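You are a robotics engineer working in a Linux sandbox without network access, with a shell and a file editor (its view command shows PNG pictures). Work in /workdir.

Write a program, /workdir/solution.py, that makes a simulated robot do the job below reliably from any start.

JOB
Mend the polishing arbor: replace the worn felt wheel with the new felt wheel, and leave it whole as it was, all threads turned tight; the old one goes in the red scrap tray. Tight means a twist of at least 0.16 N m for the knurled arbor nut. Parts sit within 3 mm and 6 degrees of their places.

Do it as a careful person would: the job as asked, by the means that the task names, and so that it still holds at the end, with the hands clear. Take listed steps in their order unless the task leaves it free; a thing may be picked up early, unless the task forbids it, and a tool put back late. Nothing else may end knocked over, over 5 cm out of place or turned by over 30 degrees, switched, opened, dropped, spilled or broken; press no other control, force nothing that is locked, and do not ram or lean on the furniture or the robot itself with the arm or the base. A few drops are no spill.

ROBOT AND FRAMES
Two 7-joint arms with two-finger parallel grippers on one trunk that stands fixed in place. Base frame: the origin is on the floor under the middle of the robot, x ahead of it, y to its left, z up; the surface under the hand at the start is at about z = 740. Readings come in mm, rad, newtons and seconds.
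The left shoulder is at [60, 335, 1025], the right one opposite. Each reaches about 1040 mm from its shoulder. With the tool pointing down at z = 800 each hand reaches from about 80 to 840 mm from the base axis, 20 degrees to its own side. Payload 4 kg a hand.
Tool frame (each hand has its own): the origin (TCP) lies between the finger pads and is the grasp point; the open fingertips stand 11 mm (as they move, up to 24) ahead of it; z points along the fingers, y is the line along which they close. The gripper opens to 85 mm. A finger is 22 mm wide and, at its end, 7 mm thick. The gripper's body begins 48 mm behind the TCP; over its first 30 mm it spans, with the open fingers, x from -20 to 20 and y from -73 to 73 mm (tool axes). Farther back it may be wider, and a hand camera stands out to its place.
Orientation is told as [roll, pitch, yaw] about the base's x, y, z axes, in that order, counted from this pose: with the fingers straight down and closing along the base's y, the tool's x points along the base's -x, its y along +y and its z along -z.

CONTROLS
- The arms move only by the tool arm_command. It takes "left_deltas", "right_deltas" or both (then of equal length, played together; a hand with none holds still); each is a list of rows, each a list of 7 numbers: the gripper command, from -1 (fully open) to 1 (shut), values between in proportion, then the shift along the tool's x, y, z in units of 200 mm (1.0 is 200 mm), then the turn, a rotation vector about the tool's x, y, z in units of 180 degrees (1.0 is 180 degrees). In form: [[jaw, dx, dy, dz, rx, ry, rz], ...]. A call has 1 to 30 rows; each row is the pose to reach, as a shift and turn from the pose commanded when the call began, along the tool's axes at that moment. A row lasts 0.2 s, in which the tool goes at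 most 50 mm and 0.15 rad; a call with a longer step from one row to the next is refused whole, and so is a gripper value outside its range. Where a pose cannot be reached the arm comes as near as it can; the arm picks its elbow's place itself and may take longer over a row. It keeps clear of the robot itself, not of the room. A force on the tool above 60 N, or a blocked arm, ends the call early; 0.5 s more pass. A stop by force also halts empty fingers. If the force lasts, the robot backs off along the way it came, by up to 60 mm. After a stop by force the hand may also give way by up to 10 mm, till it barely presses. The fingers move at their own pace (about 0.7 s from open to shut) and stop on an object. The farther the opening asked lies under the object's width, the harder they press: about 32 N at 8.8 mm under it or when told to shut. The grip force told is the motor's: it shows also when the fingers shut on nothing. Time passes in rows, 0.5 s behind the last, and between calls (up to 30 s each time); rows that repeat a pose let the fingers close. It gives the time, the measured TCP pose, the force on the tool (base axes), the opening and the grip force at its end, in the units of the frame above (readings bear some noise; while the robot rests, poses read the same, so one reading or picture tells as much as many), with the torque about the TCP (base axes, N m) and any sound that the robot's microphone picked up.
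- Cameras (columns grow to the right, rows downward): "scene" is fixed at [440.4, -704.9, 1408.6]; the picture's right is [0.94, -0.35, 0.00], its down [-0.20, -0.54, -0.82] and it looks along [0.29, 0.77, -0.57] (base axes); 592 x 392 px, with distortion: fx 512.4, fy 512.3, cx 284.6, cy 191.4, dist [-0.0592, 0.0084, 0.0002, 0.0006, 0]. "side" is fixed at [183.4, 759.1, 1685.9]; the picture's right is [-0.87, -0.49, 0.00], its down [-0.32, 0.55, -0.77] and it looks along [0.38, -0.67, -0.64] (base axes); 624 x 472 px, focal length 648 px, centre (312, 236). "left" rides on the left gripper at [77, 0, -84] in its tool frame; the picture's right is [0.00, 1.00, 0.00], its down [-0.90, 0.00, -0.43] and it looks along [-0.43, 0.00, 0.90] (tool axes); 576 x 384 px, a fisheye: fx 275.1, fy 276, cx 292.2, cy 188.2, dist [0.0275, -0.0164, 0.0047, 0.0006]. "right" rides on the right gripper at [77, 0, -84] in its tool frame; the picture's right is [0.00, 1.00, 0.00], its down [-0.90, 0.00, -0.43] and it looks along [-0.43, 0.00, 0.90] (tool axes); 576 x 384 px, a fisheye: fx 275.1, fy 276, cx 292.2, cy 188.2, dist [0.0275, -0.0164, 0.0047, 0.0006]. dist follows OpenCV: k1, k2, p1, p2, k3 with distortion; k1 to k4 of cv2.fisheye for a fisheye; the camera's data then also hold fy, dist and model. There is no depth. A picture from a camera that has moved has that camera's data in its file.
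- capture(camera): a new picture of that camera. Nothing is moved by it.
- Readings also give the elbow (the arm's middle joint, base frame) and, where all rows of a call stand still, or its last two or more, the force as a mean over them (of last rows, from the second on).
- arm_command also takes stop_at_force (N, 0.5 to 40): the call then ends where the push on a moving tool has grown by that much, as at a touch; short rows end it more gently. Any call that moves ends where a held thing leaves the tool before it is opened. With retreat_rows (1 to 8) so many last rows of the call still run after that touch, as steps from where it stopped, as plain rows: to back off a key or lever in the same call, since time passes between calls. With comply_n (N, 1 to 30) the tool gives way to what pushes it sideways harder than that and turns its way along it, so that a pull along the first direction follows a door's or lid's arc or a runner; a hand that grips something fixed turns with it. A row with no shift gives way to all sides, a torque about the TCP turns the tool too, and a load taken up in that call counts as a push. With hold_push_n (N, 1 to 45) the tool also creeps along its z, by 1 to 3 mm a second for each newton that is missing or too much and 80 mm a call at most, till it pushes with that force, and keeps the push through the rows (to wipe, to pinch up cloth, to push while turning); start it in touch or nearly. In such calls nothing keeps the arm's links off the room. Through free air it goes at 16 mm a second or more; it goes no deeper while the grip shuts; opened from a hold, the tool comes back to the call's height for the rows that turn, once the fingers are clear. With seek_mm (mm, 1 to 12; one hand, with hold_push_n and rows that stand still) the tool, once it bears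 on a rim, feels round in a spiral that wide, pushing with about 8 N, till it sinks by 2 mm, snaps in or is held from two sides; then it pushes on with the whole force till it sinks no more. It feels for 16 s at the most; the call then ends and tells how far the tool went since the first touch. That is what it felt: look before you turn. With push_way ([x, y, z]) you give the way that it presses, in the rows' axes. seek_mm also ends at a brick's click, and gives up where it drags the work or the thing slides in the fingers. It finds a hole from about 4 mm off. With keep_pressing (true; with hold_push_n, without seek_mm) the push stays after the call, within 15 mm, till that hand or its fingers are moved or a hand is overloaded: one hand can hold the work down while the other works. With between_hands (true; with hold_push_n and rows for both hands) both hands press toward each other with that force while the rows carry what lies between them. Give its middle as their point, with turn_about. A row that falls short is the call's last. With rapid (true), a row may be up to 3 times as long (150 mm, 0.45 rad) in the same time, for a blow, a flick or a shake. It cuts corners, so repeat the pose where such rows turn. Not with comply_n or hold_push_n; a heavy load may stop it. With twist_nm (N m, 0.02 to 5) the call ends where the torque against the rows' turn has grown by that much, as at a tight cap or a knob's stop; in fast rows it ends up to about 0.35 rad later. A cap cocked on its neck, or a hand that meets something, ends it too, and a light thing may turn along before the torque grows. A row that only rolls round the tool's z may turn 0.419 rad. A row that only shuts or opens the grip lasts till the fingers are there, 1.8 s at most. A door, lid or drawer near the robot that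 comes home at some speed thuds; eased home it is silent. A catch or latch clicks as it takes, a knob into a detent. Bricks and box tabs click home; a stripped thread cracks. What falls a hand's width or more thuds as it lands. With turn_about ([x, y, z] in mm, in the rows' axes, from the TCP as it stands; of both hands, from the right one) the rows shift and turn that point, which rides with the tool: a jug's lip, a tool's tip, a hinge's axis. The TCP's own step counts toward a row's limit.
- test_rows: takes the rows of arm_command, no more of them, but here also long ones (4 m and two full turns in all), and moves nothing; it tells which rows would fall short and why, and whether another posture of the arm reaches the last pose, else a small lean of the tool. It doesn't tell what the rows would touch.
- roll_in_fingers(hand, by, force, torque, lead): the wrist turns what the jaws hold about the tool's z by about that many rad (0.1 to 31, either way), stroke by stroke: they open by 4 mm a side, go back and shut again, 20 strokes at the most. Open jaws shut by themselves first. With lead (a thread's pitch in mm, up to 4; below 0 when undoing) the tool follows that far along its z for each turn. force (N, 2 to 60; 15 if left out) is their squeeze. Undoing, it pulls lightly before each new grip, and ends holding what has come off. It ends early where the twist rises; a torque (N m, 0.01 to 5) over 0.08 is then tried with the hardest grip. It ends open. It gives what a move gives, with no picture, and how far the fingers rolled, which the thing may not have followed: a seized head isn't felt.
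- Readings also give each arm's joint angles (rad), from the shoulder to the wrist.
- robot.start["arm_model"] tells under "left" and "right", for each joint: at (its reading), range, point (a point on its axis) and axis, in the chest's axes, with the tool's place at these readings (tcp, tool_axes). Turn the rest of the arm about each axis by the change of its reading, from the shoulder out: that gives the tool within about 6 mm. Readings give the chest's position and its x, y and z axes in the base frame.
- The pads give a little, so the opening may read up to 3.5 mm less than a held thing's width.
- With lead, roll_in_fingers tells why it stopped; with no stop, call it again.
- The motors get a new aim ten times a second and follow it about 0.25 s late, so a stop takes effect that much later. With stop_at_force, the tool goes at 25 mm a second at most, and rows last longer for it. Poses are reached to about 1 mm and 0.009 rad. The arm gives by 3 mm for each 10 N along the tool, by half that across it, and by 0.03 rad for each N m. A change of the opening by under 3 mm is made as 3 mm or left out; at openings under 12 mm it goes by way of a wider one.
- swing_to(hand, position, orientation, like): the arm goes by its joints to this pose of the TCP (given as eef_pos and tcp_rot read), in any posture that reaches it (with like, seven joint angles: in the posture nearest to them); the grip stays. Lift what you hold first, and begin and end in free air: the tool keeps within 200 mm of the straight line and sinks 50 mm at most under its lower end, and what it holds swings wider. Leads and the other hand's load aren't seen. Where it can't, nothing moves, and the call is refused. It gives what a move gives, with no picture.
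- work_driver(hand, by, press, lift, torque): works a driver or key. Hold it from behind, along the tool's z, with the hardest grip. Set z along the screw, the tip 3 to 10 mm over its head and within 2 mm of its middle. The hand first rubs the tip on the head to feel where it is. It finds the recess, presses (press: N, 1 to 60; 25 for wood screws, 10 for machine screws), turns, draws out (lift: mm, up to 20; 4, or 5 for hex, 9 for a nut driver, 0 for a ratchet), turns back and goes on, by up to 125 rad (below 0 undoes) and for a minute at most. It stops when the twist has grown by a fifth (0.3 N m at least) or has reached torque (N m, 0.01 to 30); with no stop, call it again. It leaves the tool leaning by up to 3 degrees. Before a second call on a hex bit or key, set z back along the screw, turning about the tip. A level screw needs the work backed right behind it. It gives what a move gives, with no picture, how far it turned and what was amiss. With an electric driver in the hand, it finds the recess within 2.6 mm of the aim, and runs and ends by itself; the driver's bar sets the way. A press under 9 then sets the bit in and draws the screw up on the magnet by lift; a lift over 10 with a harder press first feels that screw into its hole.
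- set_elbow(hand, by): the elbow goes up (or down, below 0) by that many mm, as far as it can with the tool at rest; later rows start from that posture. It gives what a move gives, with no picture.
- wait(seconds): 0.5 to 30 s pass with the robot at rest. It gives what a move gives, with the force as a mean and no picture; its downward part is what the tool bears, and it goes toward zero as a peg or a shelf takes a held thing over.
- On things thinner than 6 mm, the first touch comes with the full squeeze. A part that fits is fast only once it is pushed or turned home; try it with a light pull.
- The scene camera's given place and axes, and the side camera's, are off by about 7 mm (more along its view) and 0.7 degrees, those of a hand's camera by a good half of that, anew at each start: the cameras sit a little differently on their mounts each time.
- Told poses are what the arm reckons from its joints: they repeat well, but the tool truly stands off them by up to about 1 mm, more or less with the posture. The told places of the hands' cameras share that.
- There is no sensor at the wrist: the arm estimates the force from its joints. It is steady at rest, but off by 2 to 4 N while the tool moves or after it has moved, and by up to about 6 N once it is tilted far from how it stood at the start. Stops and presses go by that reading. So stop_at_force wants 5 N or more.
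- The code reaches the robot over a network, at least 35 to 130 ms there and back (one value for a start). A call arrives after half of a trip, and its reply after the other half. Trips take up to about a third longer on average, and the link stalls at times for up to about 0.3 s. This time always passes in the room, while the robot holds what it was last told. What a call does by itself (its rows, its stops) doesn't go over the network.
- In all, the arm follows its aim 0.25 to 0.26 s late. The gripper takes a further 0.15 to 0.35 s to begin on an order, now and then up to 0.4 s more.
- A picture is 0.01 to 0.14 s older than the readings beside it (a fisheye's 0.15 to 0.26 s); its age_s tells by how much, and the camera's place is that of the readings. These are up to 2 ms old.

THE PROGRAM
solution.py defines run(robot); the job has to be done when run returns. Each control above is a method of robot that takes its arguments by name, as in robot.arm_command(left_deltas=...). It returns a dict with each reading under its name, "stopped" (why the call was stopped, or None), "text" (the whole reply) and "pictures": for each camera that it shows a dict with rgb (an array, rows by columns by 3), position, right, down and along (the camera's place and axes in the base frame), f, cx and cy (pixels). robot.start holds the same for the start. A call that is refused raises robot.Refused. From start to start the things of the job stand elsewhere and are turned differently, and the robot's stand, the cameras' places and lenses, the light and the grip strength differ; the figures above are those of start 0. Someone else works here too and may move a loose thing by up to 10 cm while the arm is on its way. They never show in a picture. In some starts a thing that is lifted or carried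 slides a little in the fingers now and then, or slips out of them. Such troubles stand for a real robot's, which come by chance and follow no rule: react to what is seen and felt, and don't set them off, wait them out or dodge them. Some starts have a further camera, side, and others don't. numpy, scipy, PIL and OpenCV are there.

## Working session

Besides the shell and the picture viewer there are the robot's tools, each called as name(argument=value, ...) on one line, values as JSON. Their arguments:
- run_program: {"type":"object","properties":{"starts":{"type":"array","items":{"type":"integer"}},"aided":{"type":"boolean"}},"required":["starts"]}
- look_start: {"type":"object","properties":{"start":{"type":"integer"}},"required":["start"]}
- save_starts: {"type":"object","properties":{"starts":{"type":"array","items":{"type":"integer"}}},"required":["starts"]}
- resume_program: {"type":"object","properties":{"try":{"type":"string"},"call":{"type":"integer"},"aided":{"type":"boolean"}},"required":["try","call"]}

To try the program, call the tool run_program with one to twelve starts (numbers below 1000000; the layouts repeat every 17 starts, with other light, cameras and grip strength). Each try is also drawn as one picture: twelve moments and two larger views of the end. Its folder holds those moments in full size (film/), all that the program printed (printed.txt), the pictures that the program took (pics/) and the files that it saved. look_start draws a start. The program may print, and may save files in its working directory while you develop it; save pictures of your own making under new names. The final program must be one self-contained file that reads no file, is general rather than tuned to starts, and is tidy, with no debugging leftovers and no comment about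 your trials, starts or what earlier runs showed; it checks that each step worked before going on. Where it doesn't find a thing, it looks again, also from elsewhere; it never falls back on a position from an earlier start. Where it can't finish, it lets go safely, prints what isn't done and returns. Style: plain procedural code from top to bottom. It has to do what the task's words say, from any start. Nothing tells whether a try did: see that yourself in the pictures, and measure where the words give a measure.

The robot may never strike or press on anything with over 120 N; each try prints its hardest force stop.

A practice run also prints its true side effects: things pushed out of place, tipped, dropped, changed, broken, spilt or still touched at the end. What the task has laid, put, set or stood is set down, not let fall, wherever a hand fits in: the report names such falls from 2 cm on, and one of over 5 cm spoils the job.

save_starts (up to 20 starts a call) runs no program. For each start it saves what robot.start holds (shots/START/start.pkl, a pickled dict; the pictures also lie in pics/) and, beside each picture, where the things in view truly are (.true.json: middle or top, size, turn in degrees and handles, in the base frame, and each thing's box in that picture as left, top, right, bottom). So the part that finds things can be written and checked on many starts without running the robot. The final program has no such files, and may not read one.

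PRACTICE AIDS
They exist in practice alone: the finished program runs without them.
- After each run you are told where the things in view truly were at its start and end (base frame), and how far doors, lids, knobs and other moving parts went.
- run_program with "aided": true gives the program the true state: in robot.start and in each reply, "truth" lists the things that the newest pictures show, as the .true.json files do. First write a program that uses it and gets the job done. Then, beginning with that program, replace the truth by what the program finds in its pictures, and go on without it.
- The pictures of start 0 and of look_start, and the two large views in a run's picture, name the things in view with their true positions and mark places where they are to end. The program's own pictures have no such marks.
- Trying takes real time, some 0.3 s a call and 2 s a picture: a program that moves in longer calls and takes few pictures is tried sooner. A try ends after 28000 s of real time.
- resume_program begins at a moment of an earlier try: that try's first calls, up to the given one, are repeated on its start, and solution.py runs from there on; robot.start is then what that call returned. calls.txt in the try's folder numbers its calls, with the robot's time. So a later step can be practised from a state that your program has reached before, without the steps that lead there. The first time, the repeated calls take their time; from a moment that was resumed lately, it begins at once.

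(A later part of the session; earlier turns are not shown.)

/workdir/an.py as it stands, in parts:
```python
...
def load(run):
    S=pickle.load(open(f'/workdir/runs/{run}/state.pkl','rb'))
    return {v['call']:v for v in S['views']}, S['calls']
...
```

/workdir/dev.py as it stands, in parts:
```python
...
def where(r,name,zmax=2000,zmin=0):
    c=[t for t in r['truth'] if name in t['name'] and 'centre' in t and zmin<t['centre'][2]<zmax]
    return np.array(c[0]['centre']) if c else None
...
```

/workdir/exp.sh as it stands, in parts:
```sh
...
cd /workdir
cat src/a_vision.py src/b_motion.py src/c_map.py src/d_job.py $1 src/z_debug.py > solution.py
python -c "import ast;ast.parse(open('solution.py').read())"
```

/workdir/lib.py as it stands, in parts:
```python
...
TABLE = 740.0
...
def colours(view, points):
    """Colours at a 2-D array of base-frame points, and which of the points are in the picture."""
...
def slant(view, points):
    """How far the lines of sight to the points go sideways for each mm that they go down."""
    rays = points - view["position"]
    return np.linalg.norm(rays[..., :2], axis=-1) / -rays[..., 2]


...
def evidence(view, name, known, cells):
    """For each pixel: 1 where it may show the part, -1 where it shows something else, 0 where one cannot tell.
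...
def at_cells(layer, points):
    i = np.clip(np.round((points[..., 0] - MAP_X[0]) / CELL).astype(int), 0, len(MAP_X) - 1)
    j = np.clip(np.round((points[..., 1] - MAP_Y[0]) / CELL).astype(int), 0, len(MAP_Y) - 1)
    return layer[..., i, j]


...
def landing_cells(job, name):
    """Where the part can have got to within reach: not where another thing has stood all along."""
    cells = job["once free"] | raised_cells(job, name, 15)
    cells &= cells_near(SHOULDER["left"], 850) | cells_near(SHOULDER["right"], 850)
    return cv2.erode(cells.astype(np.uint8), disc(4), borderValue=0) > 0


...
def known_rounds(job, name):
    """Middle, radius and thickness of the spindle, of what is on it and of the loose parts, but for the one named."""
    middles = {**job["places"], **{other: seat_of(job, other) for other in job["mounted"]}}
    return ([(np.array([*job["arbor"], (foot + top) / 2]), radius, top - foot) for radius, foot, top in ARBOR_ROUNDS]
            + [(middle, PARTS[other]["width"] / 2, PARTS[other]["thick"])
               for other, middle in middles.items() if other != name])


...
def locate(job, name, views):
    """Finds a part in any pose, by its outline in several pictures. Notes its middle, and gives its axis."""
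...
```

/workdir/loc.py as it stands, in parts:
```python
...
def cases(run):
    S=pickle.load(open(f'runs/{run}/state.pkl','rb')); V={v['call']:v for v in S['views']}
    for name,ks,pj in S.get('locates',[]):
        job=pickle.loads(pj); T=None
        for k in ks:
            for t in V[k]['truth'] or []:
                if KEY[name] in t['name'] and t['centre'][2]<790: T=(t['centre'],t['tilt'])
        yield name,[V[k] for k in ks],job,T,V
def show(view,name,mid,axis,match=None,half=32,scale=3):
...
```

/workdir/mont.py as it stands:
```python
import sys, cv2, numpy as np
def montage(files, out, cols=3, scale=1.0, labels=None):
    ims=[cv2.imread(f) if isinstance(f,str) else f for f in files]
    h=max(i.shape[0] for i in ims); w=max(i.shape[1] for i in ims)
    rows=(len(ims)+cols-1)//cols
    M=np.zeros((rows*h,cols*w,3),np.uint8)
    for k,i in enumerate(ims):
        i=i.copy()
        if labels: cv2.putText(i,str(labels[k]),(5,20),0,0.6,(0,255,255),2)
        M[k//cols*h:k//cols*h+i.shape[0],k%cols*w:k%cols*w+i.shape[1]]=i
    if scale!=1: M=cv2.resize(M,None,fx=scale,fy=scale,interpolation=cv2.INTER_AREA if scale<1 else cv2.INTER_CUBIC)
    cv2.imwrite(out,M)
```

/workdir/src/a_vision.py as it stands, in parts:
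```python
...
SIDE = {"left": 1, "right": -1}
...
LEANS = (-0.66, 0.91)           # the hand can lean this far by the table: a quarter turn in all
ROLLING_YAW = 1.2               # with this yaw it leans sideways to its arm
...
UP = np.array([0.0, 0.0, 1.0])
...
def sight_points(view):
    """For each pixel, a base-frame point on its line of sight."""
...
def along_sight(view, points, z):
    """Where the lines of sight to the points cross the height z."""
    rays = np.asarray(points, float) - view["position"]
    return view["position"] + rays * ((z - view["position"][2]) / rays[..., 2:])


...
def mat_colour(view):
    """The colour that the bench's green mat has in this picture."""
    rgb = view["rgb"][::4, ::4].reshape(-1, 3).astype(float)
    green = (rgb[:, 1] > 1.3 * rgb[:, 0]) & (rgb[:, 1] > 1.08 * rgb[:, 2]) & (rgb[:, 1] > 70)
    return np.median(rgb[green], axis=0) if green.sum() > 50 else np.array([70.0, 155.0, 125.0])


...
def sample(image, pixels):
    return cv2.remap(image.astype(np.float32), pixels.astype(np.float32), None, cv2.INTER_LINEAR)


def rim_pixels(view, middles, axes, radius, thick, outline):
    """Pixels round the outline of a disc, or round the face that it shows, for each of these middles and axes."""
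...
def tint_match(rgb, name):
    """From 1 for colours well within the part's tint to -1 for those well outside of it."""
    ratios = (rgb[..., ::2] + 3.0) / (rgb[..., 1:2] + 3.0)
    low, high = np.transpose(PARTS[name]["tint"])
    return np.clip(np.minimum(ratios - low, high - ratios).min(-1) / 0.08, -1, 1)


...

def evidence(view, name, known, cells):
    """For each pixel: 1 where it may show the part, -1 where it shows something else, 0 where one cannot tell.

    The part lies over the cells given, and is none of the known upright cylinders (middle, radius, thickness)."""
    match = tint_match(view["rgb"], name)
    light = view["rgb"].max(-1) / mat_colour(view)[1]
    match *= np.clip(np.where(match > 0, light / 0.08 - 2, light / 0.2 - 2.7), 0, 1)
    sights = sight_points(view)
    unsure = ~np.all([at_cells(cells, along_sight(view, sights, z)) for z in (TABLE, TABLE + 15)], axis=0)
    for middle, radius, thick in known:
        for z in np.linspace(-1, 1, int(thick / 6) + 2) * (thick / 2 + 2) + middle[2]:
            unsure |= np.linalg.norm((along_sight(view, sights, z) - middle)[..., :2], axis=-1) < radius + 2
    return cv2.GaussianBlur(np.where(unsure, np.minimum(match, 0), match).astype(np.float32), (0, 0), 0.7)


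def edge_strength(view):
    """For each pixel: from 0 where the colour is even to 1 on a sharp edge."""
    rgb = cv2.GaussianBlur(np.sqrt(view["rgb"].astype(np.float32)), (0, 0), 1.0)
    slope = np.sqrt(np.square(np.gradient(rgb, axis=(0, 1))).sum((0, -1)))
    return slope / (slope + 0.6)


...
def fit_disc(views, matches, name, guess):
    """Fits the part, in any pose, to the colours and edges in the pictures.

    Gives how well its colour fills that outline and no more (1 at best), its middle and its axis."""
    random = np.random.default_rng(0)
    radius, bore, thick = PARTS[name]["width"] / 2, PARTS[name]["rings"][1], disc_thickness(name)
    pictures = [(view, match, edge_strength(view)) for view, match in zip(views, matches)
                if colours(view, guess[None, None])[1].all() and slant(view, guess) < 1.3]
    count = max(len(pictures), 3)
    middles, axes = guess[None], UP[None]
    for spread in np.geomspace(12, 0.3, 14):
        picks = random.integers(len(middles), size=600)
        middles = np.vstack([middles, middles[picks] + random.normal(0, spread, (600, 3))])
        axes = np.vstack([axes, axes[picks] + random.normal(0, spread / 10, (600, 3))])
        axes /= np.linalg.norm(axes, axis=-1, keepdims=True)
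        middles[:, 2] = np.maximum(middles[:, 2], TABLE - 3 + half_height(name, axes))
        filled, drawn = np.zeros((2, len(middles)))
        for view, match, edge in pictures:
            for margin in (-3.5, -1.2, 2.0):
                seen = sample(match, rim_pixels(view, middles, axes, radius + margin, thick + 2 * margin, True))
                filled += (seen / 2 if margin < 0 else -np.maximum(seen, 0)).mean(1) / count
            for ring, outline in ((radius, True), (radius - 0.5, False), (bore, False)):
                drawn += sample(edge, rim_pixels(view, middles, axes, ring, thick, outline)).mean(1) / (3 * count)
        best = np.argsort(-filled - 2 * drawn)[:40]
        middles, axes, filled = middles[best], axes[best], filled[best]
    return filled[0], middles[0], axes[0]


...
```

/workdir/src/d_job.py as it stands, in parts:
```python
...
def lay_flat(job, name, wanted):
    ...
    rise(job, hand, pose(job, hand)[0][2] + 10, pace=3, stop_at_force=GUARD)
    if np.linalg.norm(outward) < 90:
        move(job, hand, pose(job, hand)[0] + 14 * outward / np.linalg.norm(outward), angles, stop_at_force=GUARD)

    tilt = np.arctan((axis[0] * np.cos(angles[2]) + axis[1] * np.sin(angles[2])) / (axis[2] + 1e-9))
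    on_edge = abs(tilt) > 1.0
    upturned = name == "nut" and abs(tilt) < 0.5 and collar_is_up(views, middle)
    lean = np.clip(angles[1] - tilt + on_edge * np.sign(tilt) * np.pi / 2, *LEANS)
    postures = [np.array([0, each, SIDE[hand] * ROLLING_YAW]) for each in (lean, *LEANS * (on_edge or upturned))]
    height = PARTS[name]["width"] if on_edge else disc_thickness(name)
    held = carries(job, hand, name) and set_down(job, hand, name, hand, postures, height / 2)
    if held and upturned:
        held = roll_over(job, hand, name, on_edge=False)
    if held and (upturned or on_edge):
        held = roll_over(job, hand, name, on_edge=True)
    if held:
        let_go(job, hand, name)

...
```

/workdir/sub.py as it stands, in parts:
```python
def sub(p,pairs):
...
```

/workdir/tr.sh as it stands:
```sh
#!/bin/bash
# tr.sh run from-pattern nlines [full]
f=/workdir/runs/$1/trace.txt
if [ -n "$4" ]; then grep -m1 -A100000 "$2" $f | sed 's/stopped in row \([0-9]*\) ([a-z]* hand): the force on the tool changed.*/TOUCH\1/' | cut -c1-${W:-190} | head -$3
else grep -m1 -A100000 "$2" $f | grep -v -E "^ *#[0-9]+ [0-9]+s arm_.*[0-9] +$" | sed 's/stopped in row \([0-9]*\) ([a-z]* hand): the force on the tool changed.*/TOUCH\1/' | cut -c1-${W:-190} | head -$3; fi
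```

View /workdir/runs/016_start4/film.png

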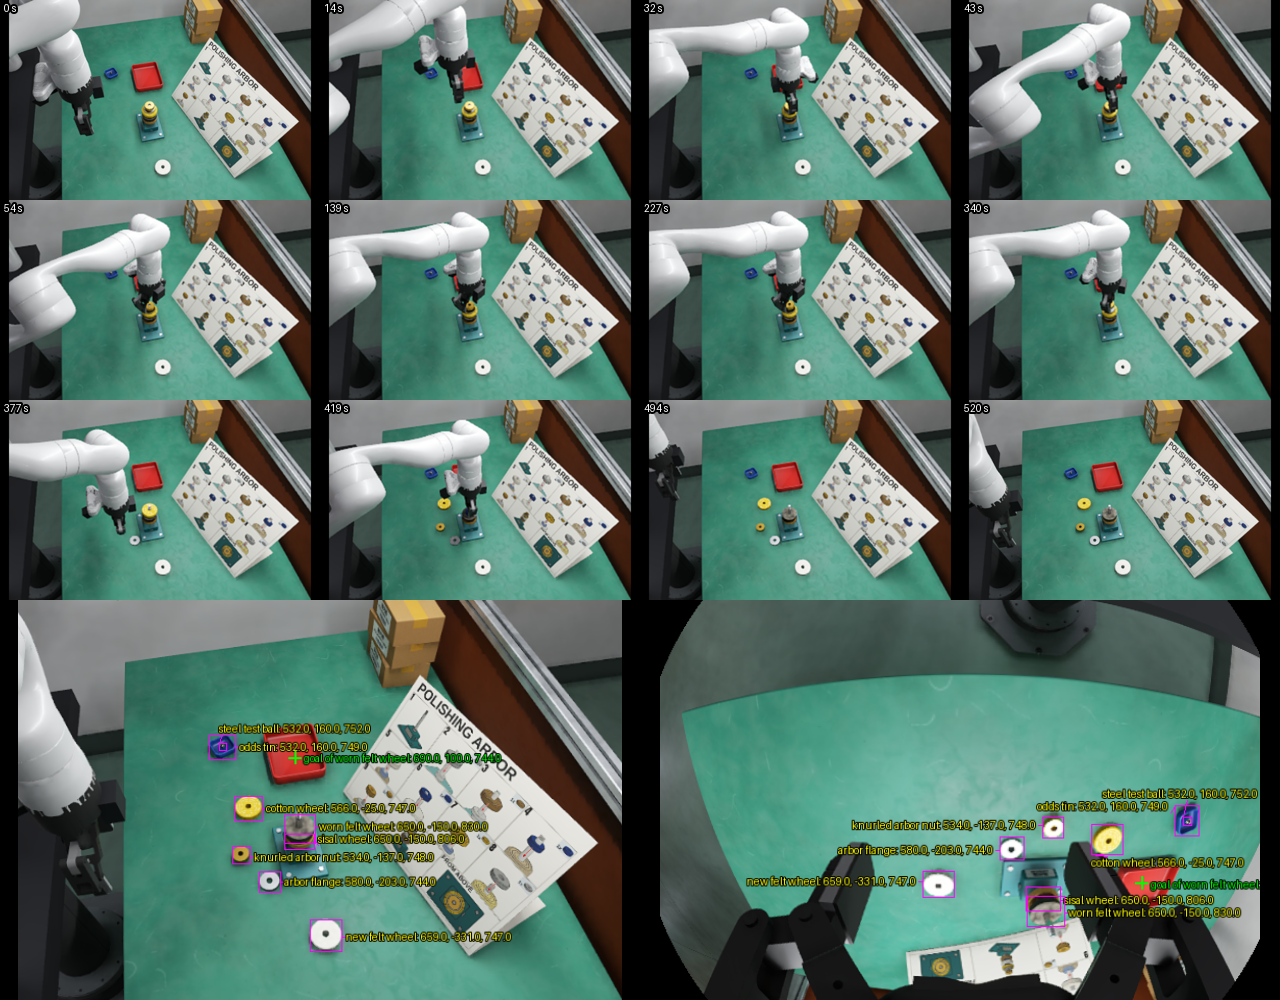

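```bash
cd /workdir; for s in 1 2 8 9 10; do echo == $s; grep -n "DROP\|heard" runs/016_start$s/trace.txt | sed 's/F\[.*heard/heard/' | cut -c1-130; done; echo; W=170 ./tr.sh 016_start6 "DROP spacer" 70; cat l4.py
```

```text
== 1
395:      DROP new wheel at [-29.84, -17.94] tilt [-0.39, -0.23, 0.0]
503:      #284 753s arm_ r [530.6, -81.1, 936.8] [0.375, -0.321, 0.002] heard: thud
507:      DROP new wheel at [-69.02, 18.81] tilt [0.38, -0.32, 0.0]
763:      #403 978s arm_ r [599.7, -218.2, 936.8] [-0.002, 0.002, 0.007] heard: thud
767:      DROP cotton wheel at [-0.27, -117.72] tilt [0.0, 0.0, 0.0]
== 2
176:      #111 421s arm_ r [594.0, -22.8, 937.0] [-0.004, 0.0, -0.007] heard: thud
180:      DROP cotton wheel at [-56.18, 76.54] tilt [0.0, 0.0, 0.0]
220:      #137 462s arm_ r [578.7, -207.3, 936.5] [0.421, -0.119, -0.001] heard: thud
224:      DROP spacer at [-71.91, -108.28] tilt [0.42, -0.12, 0.0]
260:      #160 501s arm_ r [647.2, -130.1, 936.9] [0.003, 0.0, 0.0] heard: thud
264:      DROP worn wheel at [-2.93, -31.21] tilt [0.0, 0.0, 0.0]
312:      #187 551s arm_ r [605.2, -193.6, 937.3] [0.322, -0.654, 1.779] heard: thud
316:      DROP worn wheel at [-44.51, -94.7] tilt [0.32, -0.66, 0.0]
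394:        #231 661s arm_ l [551.8, -143.1, 937.8] [-0.339, -0.036, -0.002] heard: thud
398:        DROP worn wheel at [-97.91, -43.44] tilt [-0.34, -0.04, 0.0]
475:        #272 770s arm_ l [468.0, -191.1, 937.4] [-0.262, -0.082, 1.95] heard: thud
479:        DROP worn wheel at [-182.23, -90.72] tilt [-0.26, -0.08, 0.0]
553:    #318 848s arm_ l [589.0, 13.5, 937.1] [-0.089, -0.743, -0.002] heard: thud
557:    DROP worn wheel at [-60.24, 113.47] tilt [-0.09, -0.74, 0.0]
== 8
119:      #82 366s arm_ r [688.5, -145.6, 937.5] [0.03, -0.719, -1.0] heard: thud
123:      DROP nut at [-11.69, 4.67] tilt [0.02, -0.71, 0.0]
186:      #118 430s arm_ r [625.8, -71.7, 936.9] [-0.218, -0.005, -0.004] heard: thud
190:      DROP cotton wheel at [-73.96, 78.61] tilt [-0.22, -0.01, 0.0]
258:      DROP worn wheel at [-53.17, -4.89] tilt [-0.23, -0.55, 0.0]
403:        #237 667s arm_ l [545.7, -86.4, 937.1] [-0.403, 0.26, 0.15] heard: thud
407:        DROP worn wheel at [-155.19, 64.28] tilt [-0.4, 0.26, 0.0]
488:      #279 752s arm_ r [697.7, -148.1, 937.5] [0.234, -0.168, -1.349] heard: thud
492:      DROP new wheel at [-2.19, 1.9] tilt [0.23, -0.17, 0.0]
591:      #333 861s arm_ r [689.2, -143.3, 937.9] [-0.058, -0.782, -0.004] heard: thud
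595:      DROP spacer at [-10.4, 7.02] tilt [-0.06, -0.77, 0.0]
737:      #405 992s arm_ r [697.5, -188.3, 937.1] [-0.204, -0.743, 0.002] heard: thud
741:      DROP flange at [-2.01, -38.03] tilt [-0.2, -0.74, 0.0]
== 9
114:      #77 356s arm_ r [645.8, -99.0, 936.8] [-0.171, -0.126, -0.997] heard: thud
118:      DROP nut at [-4.0, -0.0] tilt [-0.17, -0.12, 0.0]
217:      #131 459s arm_ r [635.5, -78.5, 936.2] [0.0, 0.003, 0.001] heard: thud
221:      DROP cotton wheel at [-14.94, 22.25] tilt [0.0, 0.0, 0.0]
284:      #167 527s arm_ r [602.4, -55.2, 937.0] [0.288, -0.663, -0.005] heard: thud
288:      DROP worn wheel at [-47.87, 44.2] tilt [0.29, -0.67, 0.0]
606:      #329 849s arm_ r [610.0, -42.3, 936.7] [0.0, 0.003, 0.001] heard: thud
610:      DROP cotton wheel at [-40.5, 57.6] tilt [0.0, 0.0, 0.0]
675:        #369 917s arm_ r [586.3, -18.6, 936.8] [-0.11, -0.16, -0.745] heard: thud
679:        DROP cotton wheel at [-63.48, 81.12] tilt [-0.11, -0.17, 0.0]
772:      #422 1014s arm_ r [631.8, -44.5, 937.8] [0.063, 0.102, 0.002] heard: thud
776:      DROP cotton wheel at [-18.34, 54.33] tilt [0.06, 0.1, 0.0]
841:        #462 1086s arm_ r [556.0, 6.6, 936.8] [-0.174, -0.607, -0.752] heard: thud
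845:        DROP cotton wheel at [-94.68, 106.53] tilt [-0.18, -0.61, 0.0]
== 10
113:      #76 354s arm_ r [602.2, -96.2, 937.2] [-0.318, 0.26, -1.0] heard: thud
117:      DROP nut at [-88.33, 7.32] tilt [-0.32, 0.26, 0.0]
155:      #100 390s arm_ r [641.7, -118.8, 937.3] [-0.134, -0.488, 0.001] heard: thud
159:      DROP flange at [-58.7, -18.98] tilt [-0.13, -0.49, 0.0]
195:      #123 426s arm_ r [698.9, -99.2, 937.7] [-0.423, -0.246, 0.002] heard: thud
199:      DROP cotton wheel at [-0.36, 0.55] tilt [-0.42, -0.24, 0.0]
343:    #203 568s arm_ l [626.4, 70.4, 936.8] [0.005, 0.002, 0.003] heard: thud
347:    DROP worn wheel at [-73.36, 170.6] tilt [0.0, 0.0, 0.0]
537:      DROP cotton wheel at [-0.19, -13.09] tilt [0.49, 0.16, 0.0]
610:      #338 806s arm_ r [659.0, -141.5, 937.2] [-0.265, -0.417, 0.005] heard: thud
614:      DROP cotton wheel at [-41.2, -41.77] tilt [-0.27, -0.42, 0.0]
755:      DROP cotton wheel at [-14.06, -35.78] tilt [0.16, -0.23, 0.0]

      DROP spacer at [-3.51, -4.83] tilt [0.38, -0.41, 0.0]
      #135 451s wait r [646.1, -154.3, 936.6] [-0.002, 0.011, -0.009] F[-0.4, -0.8, 0.5] Tz0.11 o20.0 g0.0 {'seconds': '0.50'}  
    -> False
  -> False
  feel_height(spacer)
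    lower(right, [649.96, -149.79, 871.13], [-0.0, 0.0, -0.01])
      #138 458s arm_ r [649.7, -150.1, 868.2] [0.003, 0.002, -0.008] F[-1.2, -0.9, 1.3] Tz0.2 o18.1 g0.0 {'stop_at_force': '6'}  
      #139 459s arm_ r [650.1, -149.1, 864.7] [0.003, 0.0, -0.008] F[-1.7, -1.0, 1.2] Tz0.07 o18.1 g0.0 {'stop_at_force': '6'}  
    -> -6.43
  find_part(right, spacer)
    #142 capture right 
    spot_loose(spacer) -> None
    #145 capture right arbor spacer [707.0, -165.0, 750.0] t157
    spot_loose(spacer) -> None
    #147 capture right 
    spot_loose(spacer) -> None
    #149 capture right 
    spot_loose(spacer) -> None
    #151 capture right 
    spot_loose(spacer) -> None
    #153 capture right 
    spot_loose(spacer) -> None
    #155 capture right 
    spot_loose(spacer) -> None
    #157 capture right 
    spot_loose(spacer) -> None
    #159 capture right 
    spot_loose(spacer) -> None
    locate(spacer)
      spot_loose(cotton wheel) -> [541.12, -245.11, 747.0]
      spot_loose(cotton wheel) -> [541.59, -244.45, 747.0]
      spot_loose(cotton wheel) -> [541.03, -243.68, 747.0]
      spot_loose(flange) -> [694.12, -281.24, 744.5]
      spot_loose(flange) -> [694.82, -280.41, 744.5]
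      spot_loose(flange) -> [693.59, -279.89, 744.5]
      spot_loose(new wheel) -> [615.98, -351.75, 747.0]
      spot_loose(new wheel) -> [616.51, -351.51, 747.0]
      spot_loose(new wheel) -> None
      spot_loose(nut) -> [532.71, -134.32, 748.5]
      spot_loose(nut) -> [533.02, -133.36, 748.5]
      spot_loose(nut) -> [532.78, -133.57, 748.5]
      fit_disc(spacer, [708.0, -162.0, 754.0]) -> (0.12,[708.03, -163.04, 751.31],[0.71, -0.04, 0.7])
      fit_disc(spacer, [560.0, 260.0, 754.0]) -> (0.26,[563.26, 251.84, 761.39],[-0.39, 0.74, 0.55])
    #161 capture right 
    spot_loose(spacer) -> None
    #163 capture right 
    spot_loose(spacer) -> None
    #165 capture right 
    spot_loose(spacer) -> None
    #167 capture right 
    spot_loose(spacer) -> None
    #170 capture left 
    spot_loose(spacer) -> None
    #172 capture left 
    spot_loose(spacer) -> None
    locate(spacer)
      spot_loose(cotton wheel) -> [541.12, -245.11, 747.0]
      spot_loose(cotton wheel) -> [541.59, -244.45, 747.0]
      spot_loose(cotton wheel) -> [541.03, -243.68, 747.0]
      spot_loose(flange) -> [694.12, -281.24, 744.5]
      spot_loose(flange) -> [694.82, -280.41, 744.5]
      spot_loose(flange) -> [693.59, -279.89, 744.5]
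      spot_loose(new wheel) -> [615.98, -351.75, 747.0]
      spot_loose(new wheel) -> [616.51, -351.51, 747.0]
      spot_loose(new wheel) -> None
      spot_loose(nut) -> [532.71, -134.32, 748.5]
      spot_loose(nut) -> [533.02, -133.36, 748.5]
      spot_loose(nut) -> [532.78, -133.57, 748.5]
      fit_disc(spacer, [708.0, -162.0, 754.0]) -> (0.17,[707.95, -162.98, 751.25],[0.71, -0.05, 0.7])
      fit_disc(spacer, [568.0, 264.0, 754.0]) -> (0.20,[562.69, 249.17, 764.81],[-0.39, 0.74, 0.55])
from loc import *
import multiprocessing as mp
C=pickle.load(open('v/cases.pkl','rb'))
def one(c):
    r,i,name,views,job,T=c
    job['once free']=job['bare']
    t0=time.time(); F=[]
    global fit_disc
    fd=fit_disc
    def g(*a): f=fd(*a); F.append(f); return f
    G=locate.__globals__; G['fit_disc']=g
    flat=[spot_loose(job,v,name) is not None for v in views]
    ax=locate(job,name,views); G['fit_disc']=fd; fit_disc=fd
    F.sort(key=lambda f:-f[0]); cells=landing_cells(job,name)
    s='%s %2d %-12s flat%d/%d T%s | %s '%(r[9:],i,name,sum(flat),len(views),None if T is None else (np.round(T[0]).astype(int).tolist(),T[1]),'none' if ax is None else '')
    for f in F[:2]:
        s+='%.2f %s t%d%s; '%(f[0],f[1].round().astype(int).tolist(),np.degrees(np.arccos(abs(f[2][2]))),'' if at_cells(cells,f[1]) else ' X')
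    if name=='nut' and ax is not None: s+=' collar %s'%collar_is_up(views,job['places'][name])
    return s+' %.0fs'%(time.time()-t0)
if __name__=='__main__':
    sel=[c for c in C if not (c[0]=='013_start0' and c[1]>0) and not (c[0]=='013_start15' and c[1] in (4,5,10,11,12)) and not (c[0]=='013_start6' and c[1]>2)]
    with mp.Pool(2) as P:
        for s in P.imap(one,sel): print(s,flush=True)
```

View /workdir/runs/016_start6/film.png

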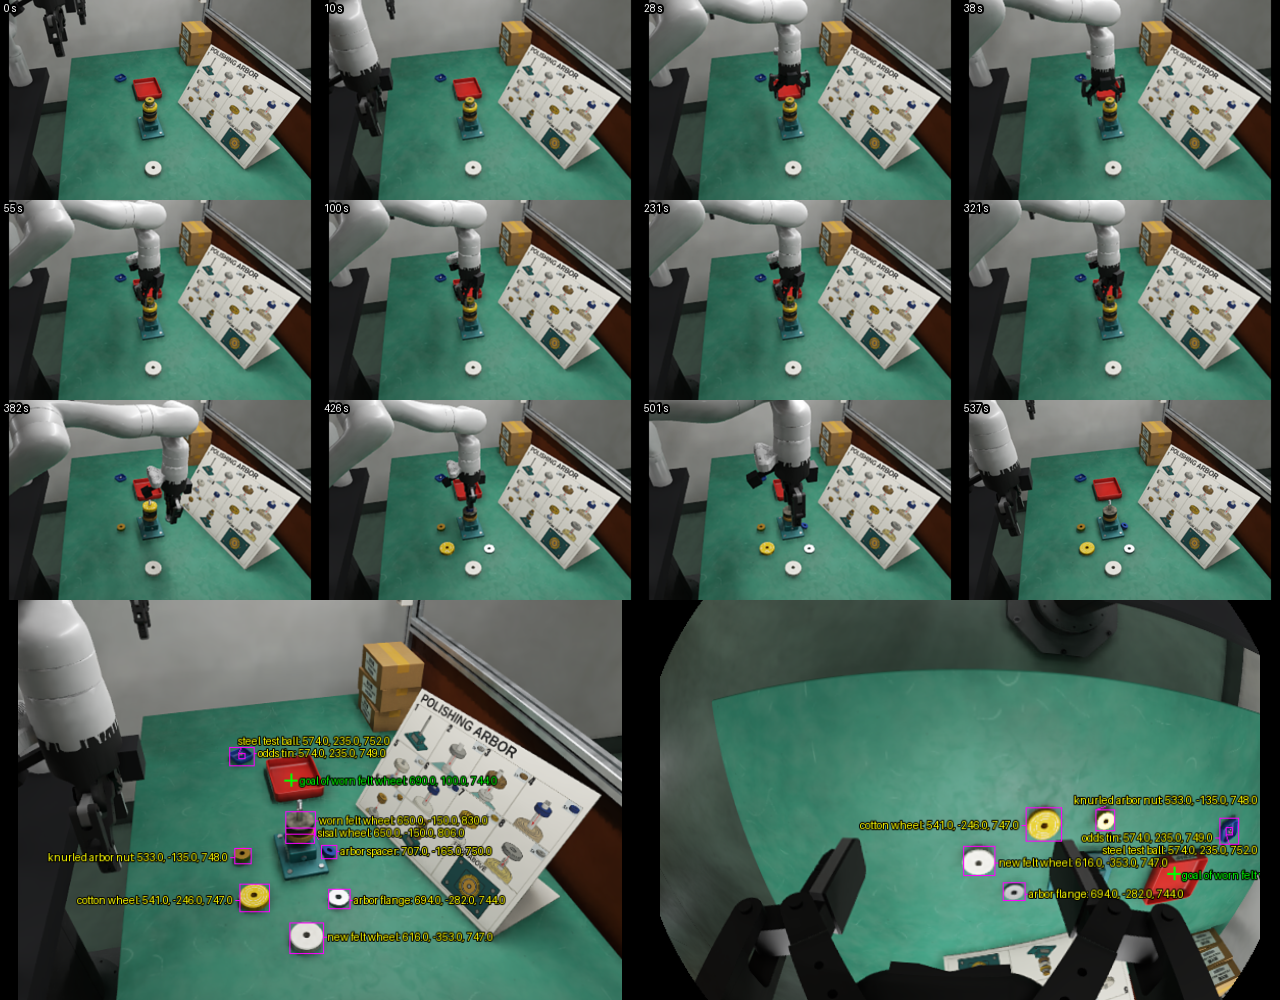

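```bash
cd /workdir; cat loc.py an.py sub.py; ls v/cases.pkl; grep -l "cases.pkl" *.py
```

```text
from an import *
KEY={'nut':'nut','flange':'flange','cotton wheel':'cotton','spacer':'spacer','worn wheel':'worn','new wheel':'new felt'}
def cases(run):
    S=pickle.load(open(f'runs/{run}/state.pkl','rb')); V={v['call']:v for v in S['views']}
    for name,ks,pj in S.get('locates',[]):
        job=pickle.loads(pj); T=None
        for k in ks:
            for t in V[k]['truth'] or []:
                if KEY[name] in t['name'] and t['centre'][2]<790: T=(t['centre'],t['tilt'])
        yield name,[V[k] for k in ks],job,T,V
def show(view,name,mid,axis,match=None,half=32,scale=3):
    p=project(view,mid); ims=[]
    for src in ([bgr(view)] + ([np.repeat(((match+1)*127).astype(np.uint8)[...,None],3,2)] if match is not None else [])):
        im=cv2.resize(src,None,fx=scale,fy=scale,interpolation=cv2.INTER_CUBIC)
        for q in np.vstack([rim_pixels(view,mid[None],axis[None],r,disc_thickness(name),o)[0] for r,o in ((PARTS[name]['width']/2,True),(PARTS[name]['width']/2,False),(6,False))]):
            cv2.circle(im,(int((q[0]+.5)*scale),int((q[1]+.5)*scale)),1,(255,0,255),-1)
        im=cv2.copyMakeBorder(im,half*scale,half*scale,half*scale,half*scale,0)
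        x,y=int(np.clip(p[0],0,575)*scale),int(np.clip(p[1],0,383)*scale)
        ims.append(im[y:y+2*half*scale,x:x+2*half*scale])
    return ims
import pickle, glob, sys, time, os
os.chdir('/workdir')
for f in ('a_vision','b_motion','c_map','d_job'): exec(open(f'/workdir/src/{f}.py').read())
from mont import montage
np.set_printoptions(precision=2,suppress=True,linewidth=200)
def load(run):
    S=pickle.load(open(f'/workdir/runs/{run}/state.pkl','rb'))
    return {v['call']:v for v in S['views']}, S['calls']
def bgr(v): return np.ascontiguousarray(v['rgb'][...,::-1])
def crop(v,centre,radii=(),half=110,scale=3,draw=True):
    p=project(v,np.array(centre,float)); im=cv2.resize(bgr(v),None,fx=scale,fy=scale,interpolation=cv2.INTER_CUBIC)
    if draw:
        for r in radii:
            t=np.linspace(0,6.283,40)
            for q in project(v,np.array(centre)+r*np.stack([np.cos(t),np.sin(t),0*t],-1)):
                cv2.circle(im,(int((q[0]+.5)*scale),int((q[1]+.5)*scale)),1,(255,0,255),-1)
    im=cv2.copyMakeBorder(im,half*scale,half*scale,half*scale,half*scale,0)
    x,y=int(np.clip(p[0],0,575)*scale),int(np.clip(p[1],0,383)*scale)
    return im[y:y+2*half*scale,x:x+2*half*scale]
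def true_of(v,name):
    key={'nut':'nut','flange':'flange','cotton wheel':'cotton','spacer':'spacer','worn wheel':'worn','new wheel':'new felt'}[name]
    return [np.array(t['centre']) for t in v['truth'] or [] if key in t['name']]
def sub(p,pairs):
    s=open(p).read()
    for old,new in pairs:
        if isinstance(old,tuple):
            a=s.index(old[0]); b=s.index(old[1],a) if old[1] else len(s); s=s[:a]+new+s[b:]
        else:
            assert s.count(old)==1,(p,old,s.count(old)); s=s.replace(old,new)
    open(p,'w').write(s)
v/cases.pkl
l1.py
l2.py
l3.py
l4.py
l5.py
l6.py
```

```bash
cd /workdir; cat > m1.py <<'E'
from loc import *
C=list(cases('016_start6'))
name,views,job,T,V=C[-1]
mid=np.array([707,-165,750.]); ax=np.array([0.39,0,0.92])
known, cells = known_rounds(job, name) + [(np.array([*job["arbor"], TABLE + 26]), 34, 26)], landing_cells(job, name)
ims=[]
for v in views:
    m=evidence(v,name,known,cells)
    print(v['call'],v['tcp'],slant(v,mid),colours(v,mid[None,None])[1].all())
    ims+=show(v,name,mid,ax,m,half=24,scale=3)
rows=[np.hstack(ims[i:i+10]) for i in range(0,30,10)]
cv2.imwrite('v/m1.png',np.vstack(rows))
E
python m1.py
```

```text
142 [ 645.7 -153.7  925.5] 0.5238581616141429 True
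145 [ 647.  -264.2 1060. ] 0.41885681146054515 True
147 [ 637.   -48.9 1060. ] 0.4740181073982745 True
149 [ 515.5 -154.2 1059.2] 0.6739633742134931 True
151 [ 517.  -403.8 1060.8] 0.8907441237018843 True
153 [ 698.7 -403.7 1059.5] 0.6290991763886458 True
155 [ 387.4 -154.  1062.4] 0.9857590230231774 True
157 [ 516.1   96.  1060.7] 0.9396490533130083 True
159 [ 595.5   21.9 1060. ] 0.6694544382636006 True
161 [ 601.8 -400.2 1060.5] 0.737995302197402 True
163 [ 320.  -400.6 1059.8] 1.3005382357782473 True
165 [ 319.7 -129.6 1060.4] 1.1659542656930473 True
167 [ 319.8  129.2 1060.2] 1.3797563592947026 True
170 [ 319.9  400.2 1060.3] 1.8535093823115731 True
172 [ 600.2  399.7 1058.4] 1.511941852663115 True
```

View /workdir/v/m1.png

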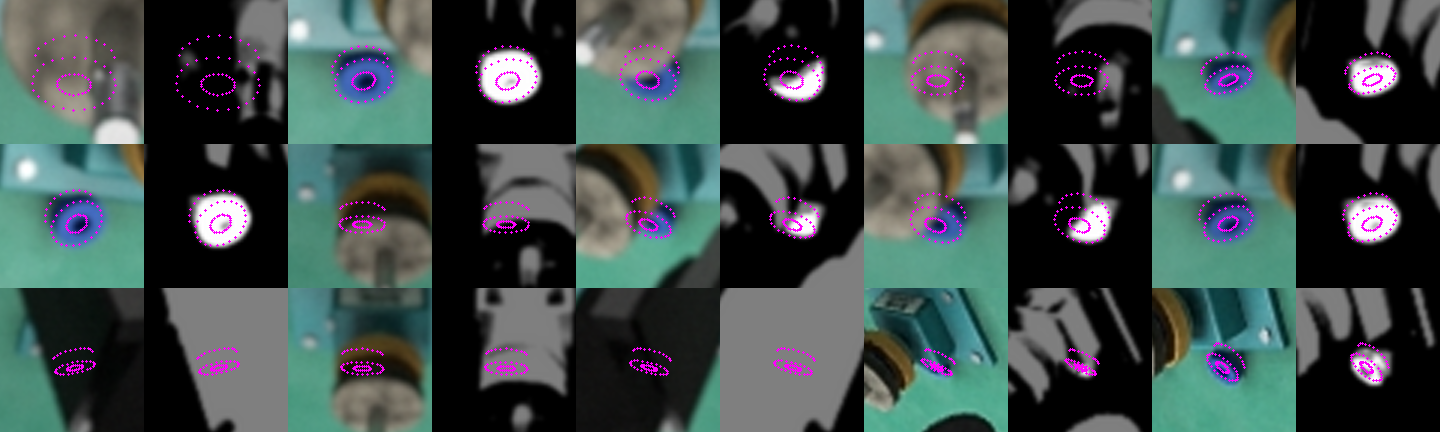

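```bash
cd /workdir; cat > m2.py <<'E'
from loc import *
import multiprocessing as mp
C=pickle.load(open('v/cases.pkl','rb'))
C=[c for c in C if not (c[0]=='013_start0' and c[1]>0) and not (c[0]=='013_start15' and c[1] in (4,5,10,11,12)) and not (c[0]=='013_start6' and c[1]>2)]
for c in C:
    c[4]['once free']=c[4]['bare']
    for v in c[3]: v['calibrated']=True
for r in sorted(glob.glob('runs/016_*')):
    r=r.split('/')[-1]
    for i,(name,views,job,T,V) in enumerate(cases(r)): C.append((r,i,name,views,job,T))
def one(k):
    r,i,name,views,job,T=C[k]
    F=[]
    G=locate.__globals__; fd=G['fit_disc']
    def g(*a): f=fd(*a); F.append(f); return f
    G['fit_disc']=g
    ax=locate(job,name,views); G['fit_disc']=fd
    cells=landing_cells(job,name); F=[f for f in F if at_cells(cells,f[1])]; F.sort(key=lambda f:-f[0])
    s='%s %2d %-6s n%d T%s | %s '%(r[1:3]+r[9:],i,name[:6],len(views),None if T is None else (np.round(T[0]).astype(int).tolist(),T[1]),'none' if ax is None else '')
    for f in F[:2]:
        s+='%.2f %s t%d; '%(f[0],f[1].round().astype(int).tolist(),np.degrees(np.arccos(abs(f[2][2]))))
    return s
if __name__=='__main__':
    with mp.Pool(int(sys.argv[1])) as P:
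        for s in P.imap(one,range(len(C))): print(s,flush=True)
E
nproc; time python m2.py 2 > v/m2_before.txt; wc -l v/m2_before.txt
```

```text
2
80 v/m2_before.txt
real	5m31.197s
user	10m33.622s
sys	0m1.817s
```

```bash
cd /workdir; python - <<'E'
from sub import sub
sub('src/a_vision.py',[
(('def evidence(','def edge_strength'),'''def evidence(view, name, known, cells):
    """For each pixel: 1 where it may show the part, -1 where it shows something else, 0 where one cannot tell.

    The part lies over the cells given, is none of the known upright cylinders (middle, radius, thickness), and may
    be hidden by those of them that stand high."""
    match = tint_match(view["rgb"], name)
    light = view["rgb"].max(-1) / mat_colour(view)[1]
    match *= np.clip(np.where(match > 0, light / 0.08 - 2, light / 0.2 - 2.7), 0, 1)
    sights = sight_points(view)
    elsewhere = ~np.all([at_cells(cells, along_sight(view, sights, z)) for z in (TABLE, TABLE + 15)], axis=0)
    match[elsewhere] = np.minimum(match[elsewhere], 0)
    for middle, radius, thick in known:
        for z in np.linspace(-1, 1, int(thick / 6) + 2) * (thick / 2 + 2) + middle[2]:
            behind = np.linalg.norm((along_sight(view, sights, z) - middle)[..., :2], axis=-1) < radius + 2
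            match[behind] = 0 if z > TABLE + 55 else np.minimum(match[behind], 0)
    return cv2.GaussianBlur(match.astype(np.float32), (0, 0), 0.7)


'''),
('''    pictures = [(view, match, edge_strength(view)) for view, match in zip(views, matches)
                if colours(view, guess[None, None])[1].all() and slant(view, guess) < 1.3]
    count = max(len(pictures), 3)
    middles, axes = guess[None], UP[None]
''','''    middles, axes = guess[None], UP[None]
    pictures = [(view, match, edge_strength(view)) for view, match in zip(views, matches) if slant(view, guess) < 1.3
                and np.abs(sample(match, rim_pixels(view, middles, axes, 0.7 * radius, 0, False))).mean() > 0.25]
    count = max(len(pictures), 3)
'''),
])
sub('src/d_job.py',[
('''    postures = [np.array([0, each, SIDE[hand] * ROLLING_YAW]) for each in (lean, *LEANS * (on_edge or upturned))]
''','''    leans = (lean, *LEANS) if on_edge or upturned else (lean,)
    postures = [np.array([0, each, SIDE[hand] * ROLLING_YAW]) for each in leans]
'''),
])
E
time python m2.py 2 > v/m2_after.txt; paste -d'|' v/m2_before.txt <(cut -d'|' -f2 v/m2_after.txt) | sed 's/, /,/g' | cut -c1-190
```

```text
130  0 spacer n5 T([739,31,755],90) |  0.71 [739,31,756] t87; |  0.71 [739,31,756] t87; 
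131  0 worn w n5 T([595,-181,753],166) |  0.60 [596,-180,751] t14; 0.00 [854,258,754] t0; |  0.61 [596,-179,750] t13; 0.00 [854,258,754] t0; 
131  1 new wh n9 TNone |  0.53 [642,-184,768] t87; 0.05 [777,-12,773] t58; |  0.55 [642,-184,768] t87; 0.04 [778,-14,773] t58; 
131  2 new wh n5 TNone |  0.25 [643,-187,766] t83; 0.24 [776,6,763] t50; |  0.32 [643,-187,765] t85; 0.24 [776,6,763] t50; 
131  3 new wh n9 TNone |  0.62 [639,-185,768] t87; 0.37 [818,215,783] t89; |  0.62 [639,-186,769] t88; 0.37 [818,215,783] t89; 
131  4 new wh n5 TNone |  0.70 [640,-186,768] t88; 0.20 [787,213,766] t79; |  0.70 [640,-186,768] t89; 0.20 [787,213,766] t79; 
132  0 worn w n9 T([623,-183,768],90) |  0.30 [623,-180,766] t82; -0.60 [828,-527,784] t88; |  0.30 [623,-180,766] t83; -0.02 [795,30,792] t76; 
132  1 worn w n5 T([623,-183,768],90) |  0.46 [623,-182,767] t88; 0.00 [850,154,754] t0; |  0.46 [623,-182,767] t88; 0.00 [850,154,754] t0; 
132  2 worn w n5 T([599,-183,757],180) |  0.46 [599,-183,754] t5; 0.16 [777,-289,765] t59; |  0.46 [599,-183,754] t5; 0.16 [777,-289,765] t59; 
132  3 spacer n9 T([462,110,755],90) |  0.62 [464,111,755] t84; |  0.62 [464,111,755] t84; 
132  4 spacer n5 T([462,110,755],90) |  0.65 [463,111,755] t89; 0.00 [770,266,754] t0; |  0.65 [463,111,755] t89; 0.00 [770,266,754] t0; 
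132  5 cotton n5 T([593,-22,753],13) |  0.93 [594,-22,753] t14; 0.00 [872,-406,754] t0; |  0.93 [594,-22,753] t14; 0.00 [872,-406,754] t0; 
133  0 worn w n5 T([638,-53,753],167) |  0.64 [640,-54,751] t8; 0.16 [784,-392,773] t89; |  0.64 [640,-54,751] t8; 0.16 [784,-392,773] t89; 
133  1 cotton n9 T([605,-130,768],90) |  0.76 [606,-130,767] t89; |  0.76 [606,-130,767] t89; 
133  2 cotton n5 T([605,-130,768],90) |  0.79 [606,-130,768] t89; |  0.79 [606,-130,768] t89; 
133  3 flange n5 T([705,-169,753],27) |  0.58 [706,-170,752] t30; -0.03 [858,-206,764] t48; |  0.64 [705,-170,753] t31; 0.12 [736,-43,777] t89; 
133  4 flange n5 T([705,-169,753],27) |  0.57 [705,-170,753] t31; 0.00 [867,-173,755] t45; |  0.64 [705,-170,753] t32; -0.00 [704,-97,783] t61; 
133  5 flange n5 T([717,-225,760],90) |  0.26 [720,-224,757] t81; 0.00 [867,-128,755] t47; |  0.26 [720,-224,757] t81; -0.00 [867,-121,755] t46; 
133  6 nut    n5 T([638,-100,748],180) |  0.86 [638,-101,748] t1; 0.00 [860,-436,754] t0; |  0.86 [638,-101,748] t1; 0.00 [860,-436,754] t0; 
134  0 worn w n5 T([598,-15,759],26) |  0.45 [600,-15,760] t29; 0.26 [755,-342,772] t88; |  0.45 [600,-15,760] t29; 0.26 [755,-342,772] t88; 
136  0 new wh n5 TNone |  0.86 [613,-88,757] t2; 0.12 [834,-307,766] t89; |  0.86 [613,-88,757] t2; 0.00 [810,-336,754] t0; 
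136  1 spacer n9 TNone | none | none 
136  2 spacer n5 TNone | none | none 
137  0 new wh n5 TNone |  0.81 [717,-175,754] t16; -0.17 [676,-113,772] t80; |  0.85 [717,-175,754] t16; -0.00 [875,-228,785] t39; 
137  1 spacer n9 TNone | none | none 
138  0 worn w n5 T([582,-44,754],165) |  0.55 [583,-44,753] t14; 0.21 [673,100,764] t54; |  0.55 [583,-44,753] t14; 0.21 [673,100,764] t54; 
138  1 spacer n9 T([473,-158,755],90) |  0.64 [472,-158,755] t88; |  0.64 [472,-158,755] t88; 
138  2 spacer n5 T([473,-158,755],90) |  0.74 [471,-158,756] t89; 0.03 [550,241,757] t52; |  0.74 [471,-158,756] t89; 0.02 [552,243,754] t52; 
138  3 nut    n5 T([-3792,-2181,17],90) | none 0.00 [870,-444,754] t0; 0.00 [882,-352,754] t0; | none 0.00 [870,-444,754] t0; 0.00 [882,-352,754] t0; 
138  4 nut    n9 T([-3792,-2181,17],90) | none 0.00 [874,-442,754] t0; -0.01 [672,129,755] t74; | none 0.08 [672,148,755] t73; 0.00 [874,-444,754] t0; 
138  5 nut    n5 T([-3792,-2181,17],90) |  0.25 [838,287,756] t62; 0.09 [862,302,755] t89; | none 0.09 [862,302,755] t89; 0.05 [668,156,754] t55; 
1312  0 worn w n9 T([-181,-110,53],0) | none 0.05 [873,342,775] t87; -0.57 [697,350,765] t86; | none 0.05 [873,342,775] t87; -0.57 [697,350,765] t86; 
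1312  1 worn w n5 T([-181,-110,53],0) | none 0.00 [778,24,754] t0; 0.00 [778,-68,754] t0; | none 0.00 [778,24,754] t0; 0.00 [778,-68,754] t0; 
1312  2 worn w n9 T([-181,-110,53],0) | none 0.10 [827,268,767] t87; -0.11 [620,149,766] t68; | none 0.10 [827,268,767] t87; -0.11 [620,149,766] t68; 
1313  0 spacer n9 T([835,115,755],90) | none 0.13 [834,115,757] t87; |  0.30 [835,115,757] t87; 
1313  1 spacer n5 T([835,115,755],90) |  0.29 [830,121,760] t48; |  0.32 [830,119,760] t49; 
1315  0 worn w n5 T([618,-59,756],20) |  0.31 [617,-59,751] t14; 0.05 [668,184,765] t61; |  0.31 [617,-59,751] t14; 0.05 [668,184,765] t61; 
1315  1 worn w n5 T([509,-7,747],180) |  0.40 [506,-7,744] t0; 0.00 [848,-278,754] t0; |  0.40 [506,-7,744] t0; 0.00 [848,-278,754] t0; 
1315  2 worn w n5 T([453,6,747],180) |  0.48 [450,5,744] t0; 0.30 [663,191,762] t46; |  0.48 [450,5,744] t0; 0.30 [663,191,762] t46; 
1315  3 flange n5 TNone |  0.69 [644,-118,749] t17; 0.13 [851,-338,760] t85; |  0.69 [644,-118,749] t17; 0.19 [788,-163,773] t81; 
1315  6 flange n5 TNone |  0.68 [651,-108,752] t33; 0.06 [801,-201,789] t89; |  0.68 [651,-108,752] t33; 0.00 [862,204,754] t0; 
1315  7 nut    n5 TNone |  0.58 [559,-46,744] t4; -0.00 [706,-41,791] t55; |  0.58 [559,-46,744] t4; 0.00 [707,-41,791] t56; 
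1315  8 nut    n5 TNone |  0.87 [550,-29,749] t13; 0.21 [679,-106,773] t85; |  0.87 [550,-29,749] t13; 0.23 [680,-113,783] t87; 
1315  9 nut    n5 TNone |  0.87 [549,-25,749] t13; 0.00 [815,-74,754] t37; |  0.87 [549,-25,749] t13; 0.00 [818,-56,754] t0; 
1315 13 nut    n5 TNone |  0.87 [545,-41,748] t12; 0.28 [717,47,770] t86; |  0.87 [545,-41,748] t12; 0.28 [717,47,770] t86; 
1315 14 nut    n5 TNone |  0.88 [550,-43,748] t11; 0.00 [814,292,754] t0; |  0.88 [550,-43,748] t11; 0.00 [814,292,754] t0; 
160  0 spacer n5 T([644,-118,751],156) |  0.92 [644,-119,751] t25; |  0.92 [644,-119,751] t25; 
160  1 spacer n9 T([234,-335,5],0) | none | none 
160  2 spacer n15 T([234,-335,5],0) | none | none 
161  0 new wh n5 T([542,-178,753],167) |  0.87 [543,-177,752] t14; 0.00 [852,282,754] t0; |  0.87 [543,-177,752] t14; 0.00 [852,282,754] t0; 
161  1 new wh n9 T([471,-60,761],31) |  0.64 [471,-59,760] t34; 0.09 [831,375,765] t88; |  0.64 [471,-59,760] t34; 0.09 [831,375,765] t88; 
161  2 new wh n5 T([471,-60,761],31) |  0.69 [471,-59,760] t32; 0.25 [602,-384,775] t89; |  0.69 [471,-59,760] t32; 0.25 [602,-384,775] t89; 
1610  0 cotton n9 T([673,-149,774],43) |  0.69 [673,-147,773] t44; -0.44 [876,225,800] t89; |  0.69 [673,-147,773] t44; -0.44 [876,225,800] t89; 
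1610  1 cotton n5 T([673,-149,774],43) |  0.66 [673,-148,774] t44; |  0.67 [673,-148,774] t44; 
1610  2 cotton n5 T([661,-161,757],180) |  0.76 [661,-160,756] t3; |  0.76 [661,-160,756] t3; 
1610  3 nut    n5 T([623,-50,748],180) |  0.86 [623,-49,747] t9; 0.23 [794,-389,769] t85; |  0.86 [623,-49,747] t9; 0.23 [794,-389,769] t85; 
1611  0 worn w n5 T([645,-110,754],16) |  0.68 [643,-109,752] t9; 0.24 [778,230,766] t89; |  0.68 [643,-109,752] t9; 0.24 [778,230,766] t89; 
1611  1 flange n5 T([648,-197,759],166) |  0.49 [648,-197,759] t18; 0.16 [779,-510,774] t86; |  0.49 [648,-197,759] t18; 0.07 [667,-168,757] t67; 
1611  2 nut    n5 TNone |  0.83 [638,-179,748] t21; 0.04 [780,-501,777] t88; |  0.83 [638,-179,748] t21; 0.00 [782,-480,754] t0; 
1615  0 flange n9 T([162,-202,4],180) | none -0.05 [688,-50,789] t71; -0.07 [687,-51,807] t63; | none -0.00 [696,-62,808] t84; -0.00 [702,-34,792] t74; 
1615  1 flange n15 T([162,-202,4],180) | none -0.05 [688,-50,790] t72; -0.10 [671,184,757] t70; | none -0.00 [691,-59,809] t49; -0.10 [671,184,757] t70; 
162  0 worn w n5 T([599,-175,754],165) |  0.71 [599,-174,752] t17; 0.15 [764,172,765] t89; |  0.71 [599,-174,752] t17; 0.15 [764,172,765] t89; 
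162  1 worn w n5 T([553,-195,756],19) |  0.54 [552,-193,754] t21; 0.00 [856,266,754] t0; |  0.54 [552,-193,754] t21; 0.00 [856,266,754] t0; 
162  2 cotton n5 T([594,-22,753],13) |  0.92 [594,-22,753] t15; |  0.92 [594,-22,753] t15; 
163  0 nut    n9 T([27,-393,8],0) | none -0.00 [705,-102,790] t47; -0.00 [700,-104,799] t48; | none 0.00 [697,-98,800] t47; -0.00 [684,-101,811] t64; 
163  1 nut    n15 T([27,-393,8],0) | none -0.00 [690,-97,791] t7; -0.01 [696,-97,818] t43; | none -0.00 [691,-92,798] t27; -0.00 [695,-107,780] t51; 
164  0 spacer n9 T([946,-787,755],90) | none | none 
164  1 spacer n15 T([946,-787,755],90) | none | none 
166  0 spacer n9 T([707,-165,750],157) | none 0.12 [708,-163,751] t45; |  0.64 [707,-164,753] t42; 
166  1 spacer n15 T([707,-165,750],157) | none 0.17 [708,-163,751] t45; |  0.67 [707,-163,752] t41; 
167  0 new wh n9 TNone |  0.75 [536,-228,769] t88; -0.20 [656,-127,765] t85; |  0.75 [536,-228,769] t88; -0.01 [698,-99,803] t15; 
167  1 new wh n5 TNone |  0.85 [537,-228,770] t89; 0.15 [767,-599,765] t89; |  0.85 [537,-228,770] t89; 0.15 [767,-599,765] t89; 
168  0 worn w n5 T([621,-167,757],156) |  0.41 [620,-165,753] t19; 0.21 [781,-489,774] t89; |  0.41 [620,-165,753] t19; 0.21 [781,-489,774] t89; 
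169  0 nut    n9 T([637,-175,756],90) |  0.62 [638,-177,758] t89; -0.00 [649,-95,792] t52; |  0.62 [638,-177,758] t89; -0.00 [646,-87,805] t64; 
169  1 worn w n5 TNone |  0.43 [602,-67,764] t55; 0.07 [620,140,766] t70; |  0.43 [602,-67,764] t55; 0.07 [620,140,766] t70; 
169  2 cotton n5 T([610,-43,757],180) |  0.82 [610,-43,758] t4; |  0.82 [610,-43,758] t4; 
169  3 cotton n5 T([584,-20,752],169) |  0.87 [584,-20,753] t11; |  0.87 [584,-20,753] t11; 
169  4 cotton n5 T([625,-39,757],180) |  0.73 [625,-39,758] t4; |  0.74 [625,-39,758] t4; 
169  5 nut    n9 T([637,-175,756],90) |  0.60 [638,-177,757] t89; -0.55 [851,107,767] t66; |  0.60 [638,-177,757] t89; -0.55 [851,107,767] t66; 
169  6 nut    n5 T([637,-175,756],90) |  0.59 [638,-177,758] t87; -0.00 [637,-103,793] t55; |  0.59 [638,-177,757] t89; -0.02 [647,-85,785] t63; 
real	5m24.190s
user	10m20.407s
sys	0m1.946s
```

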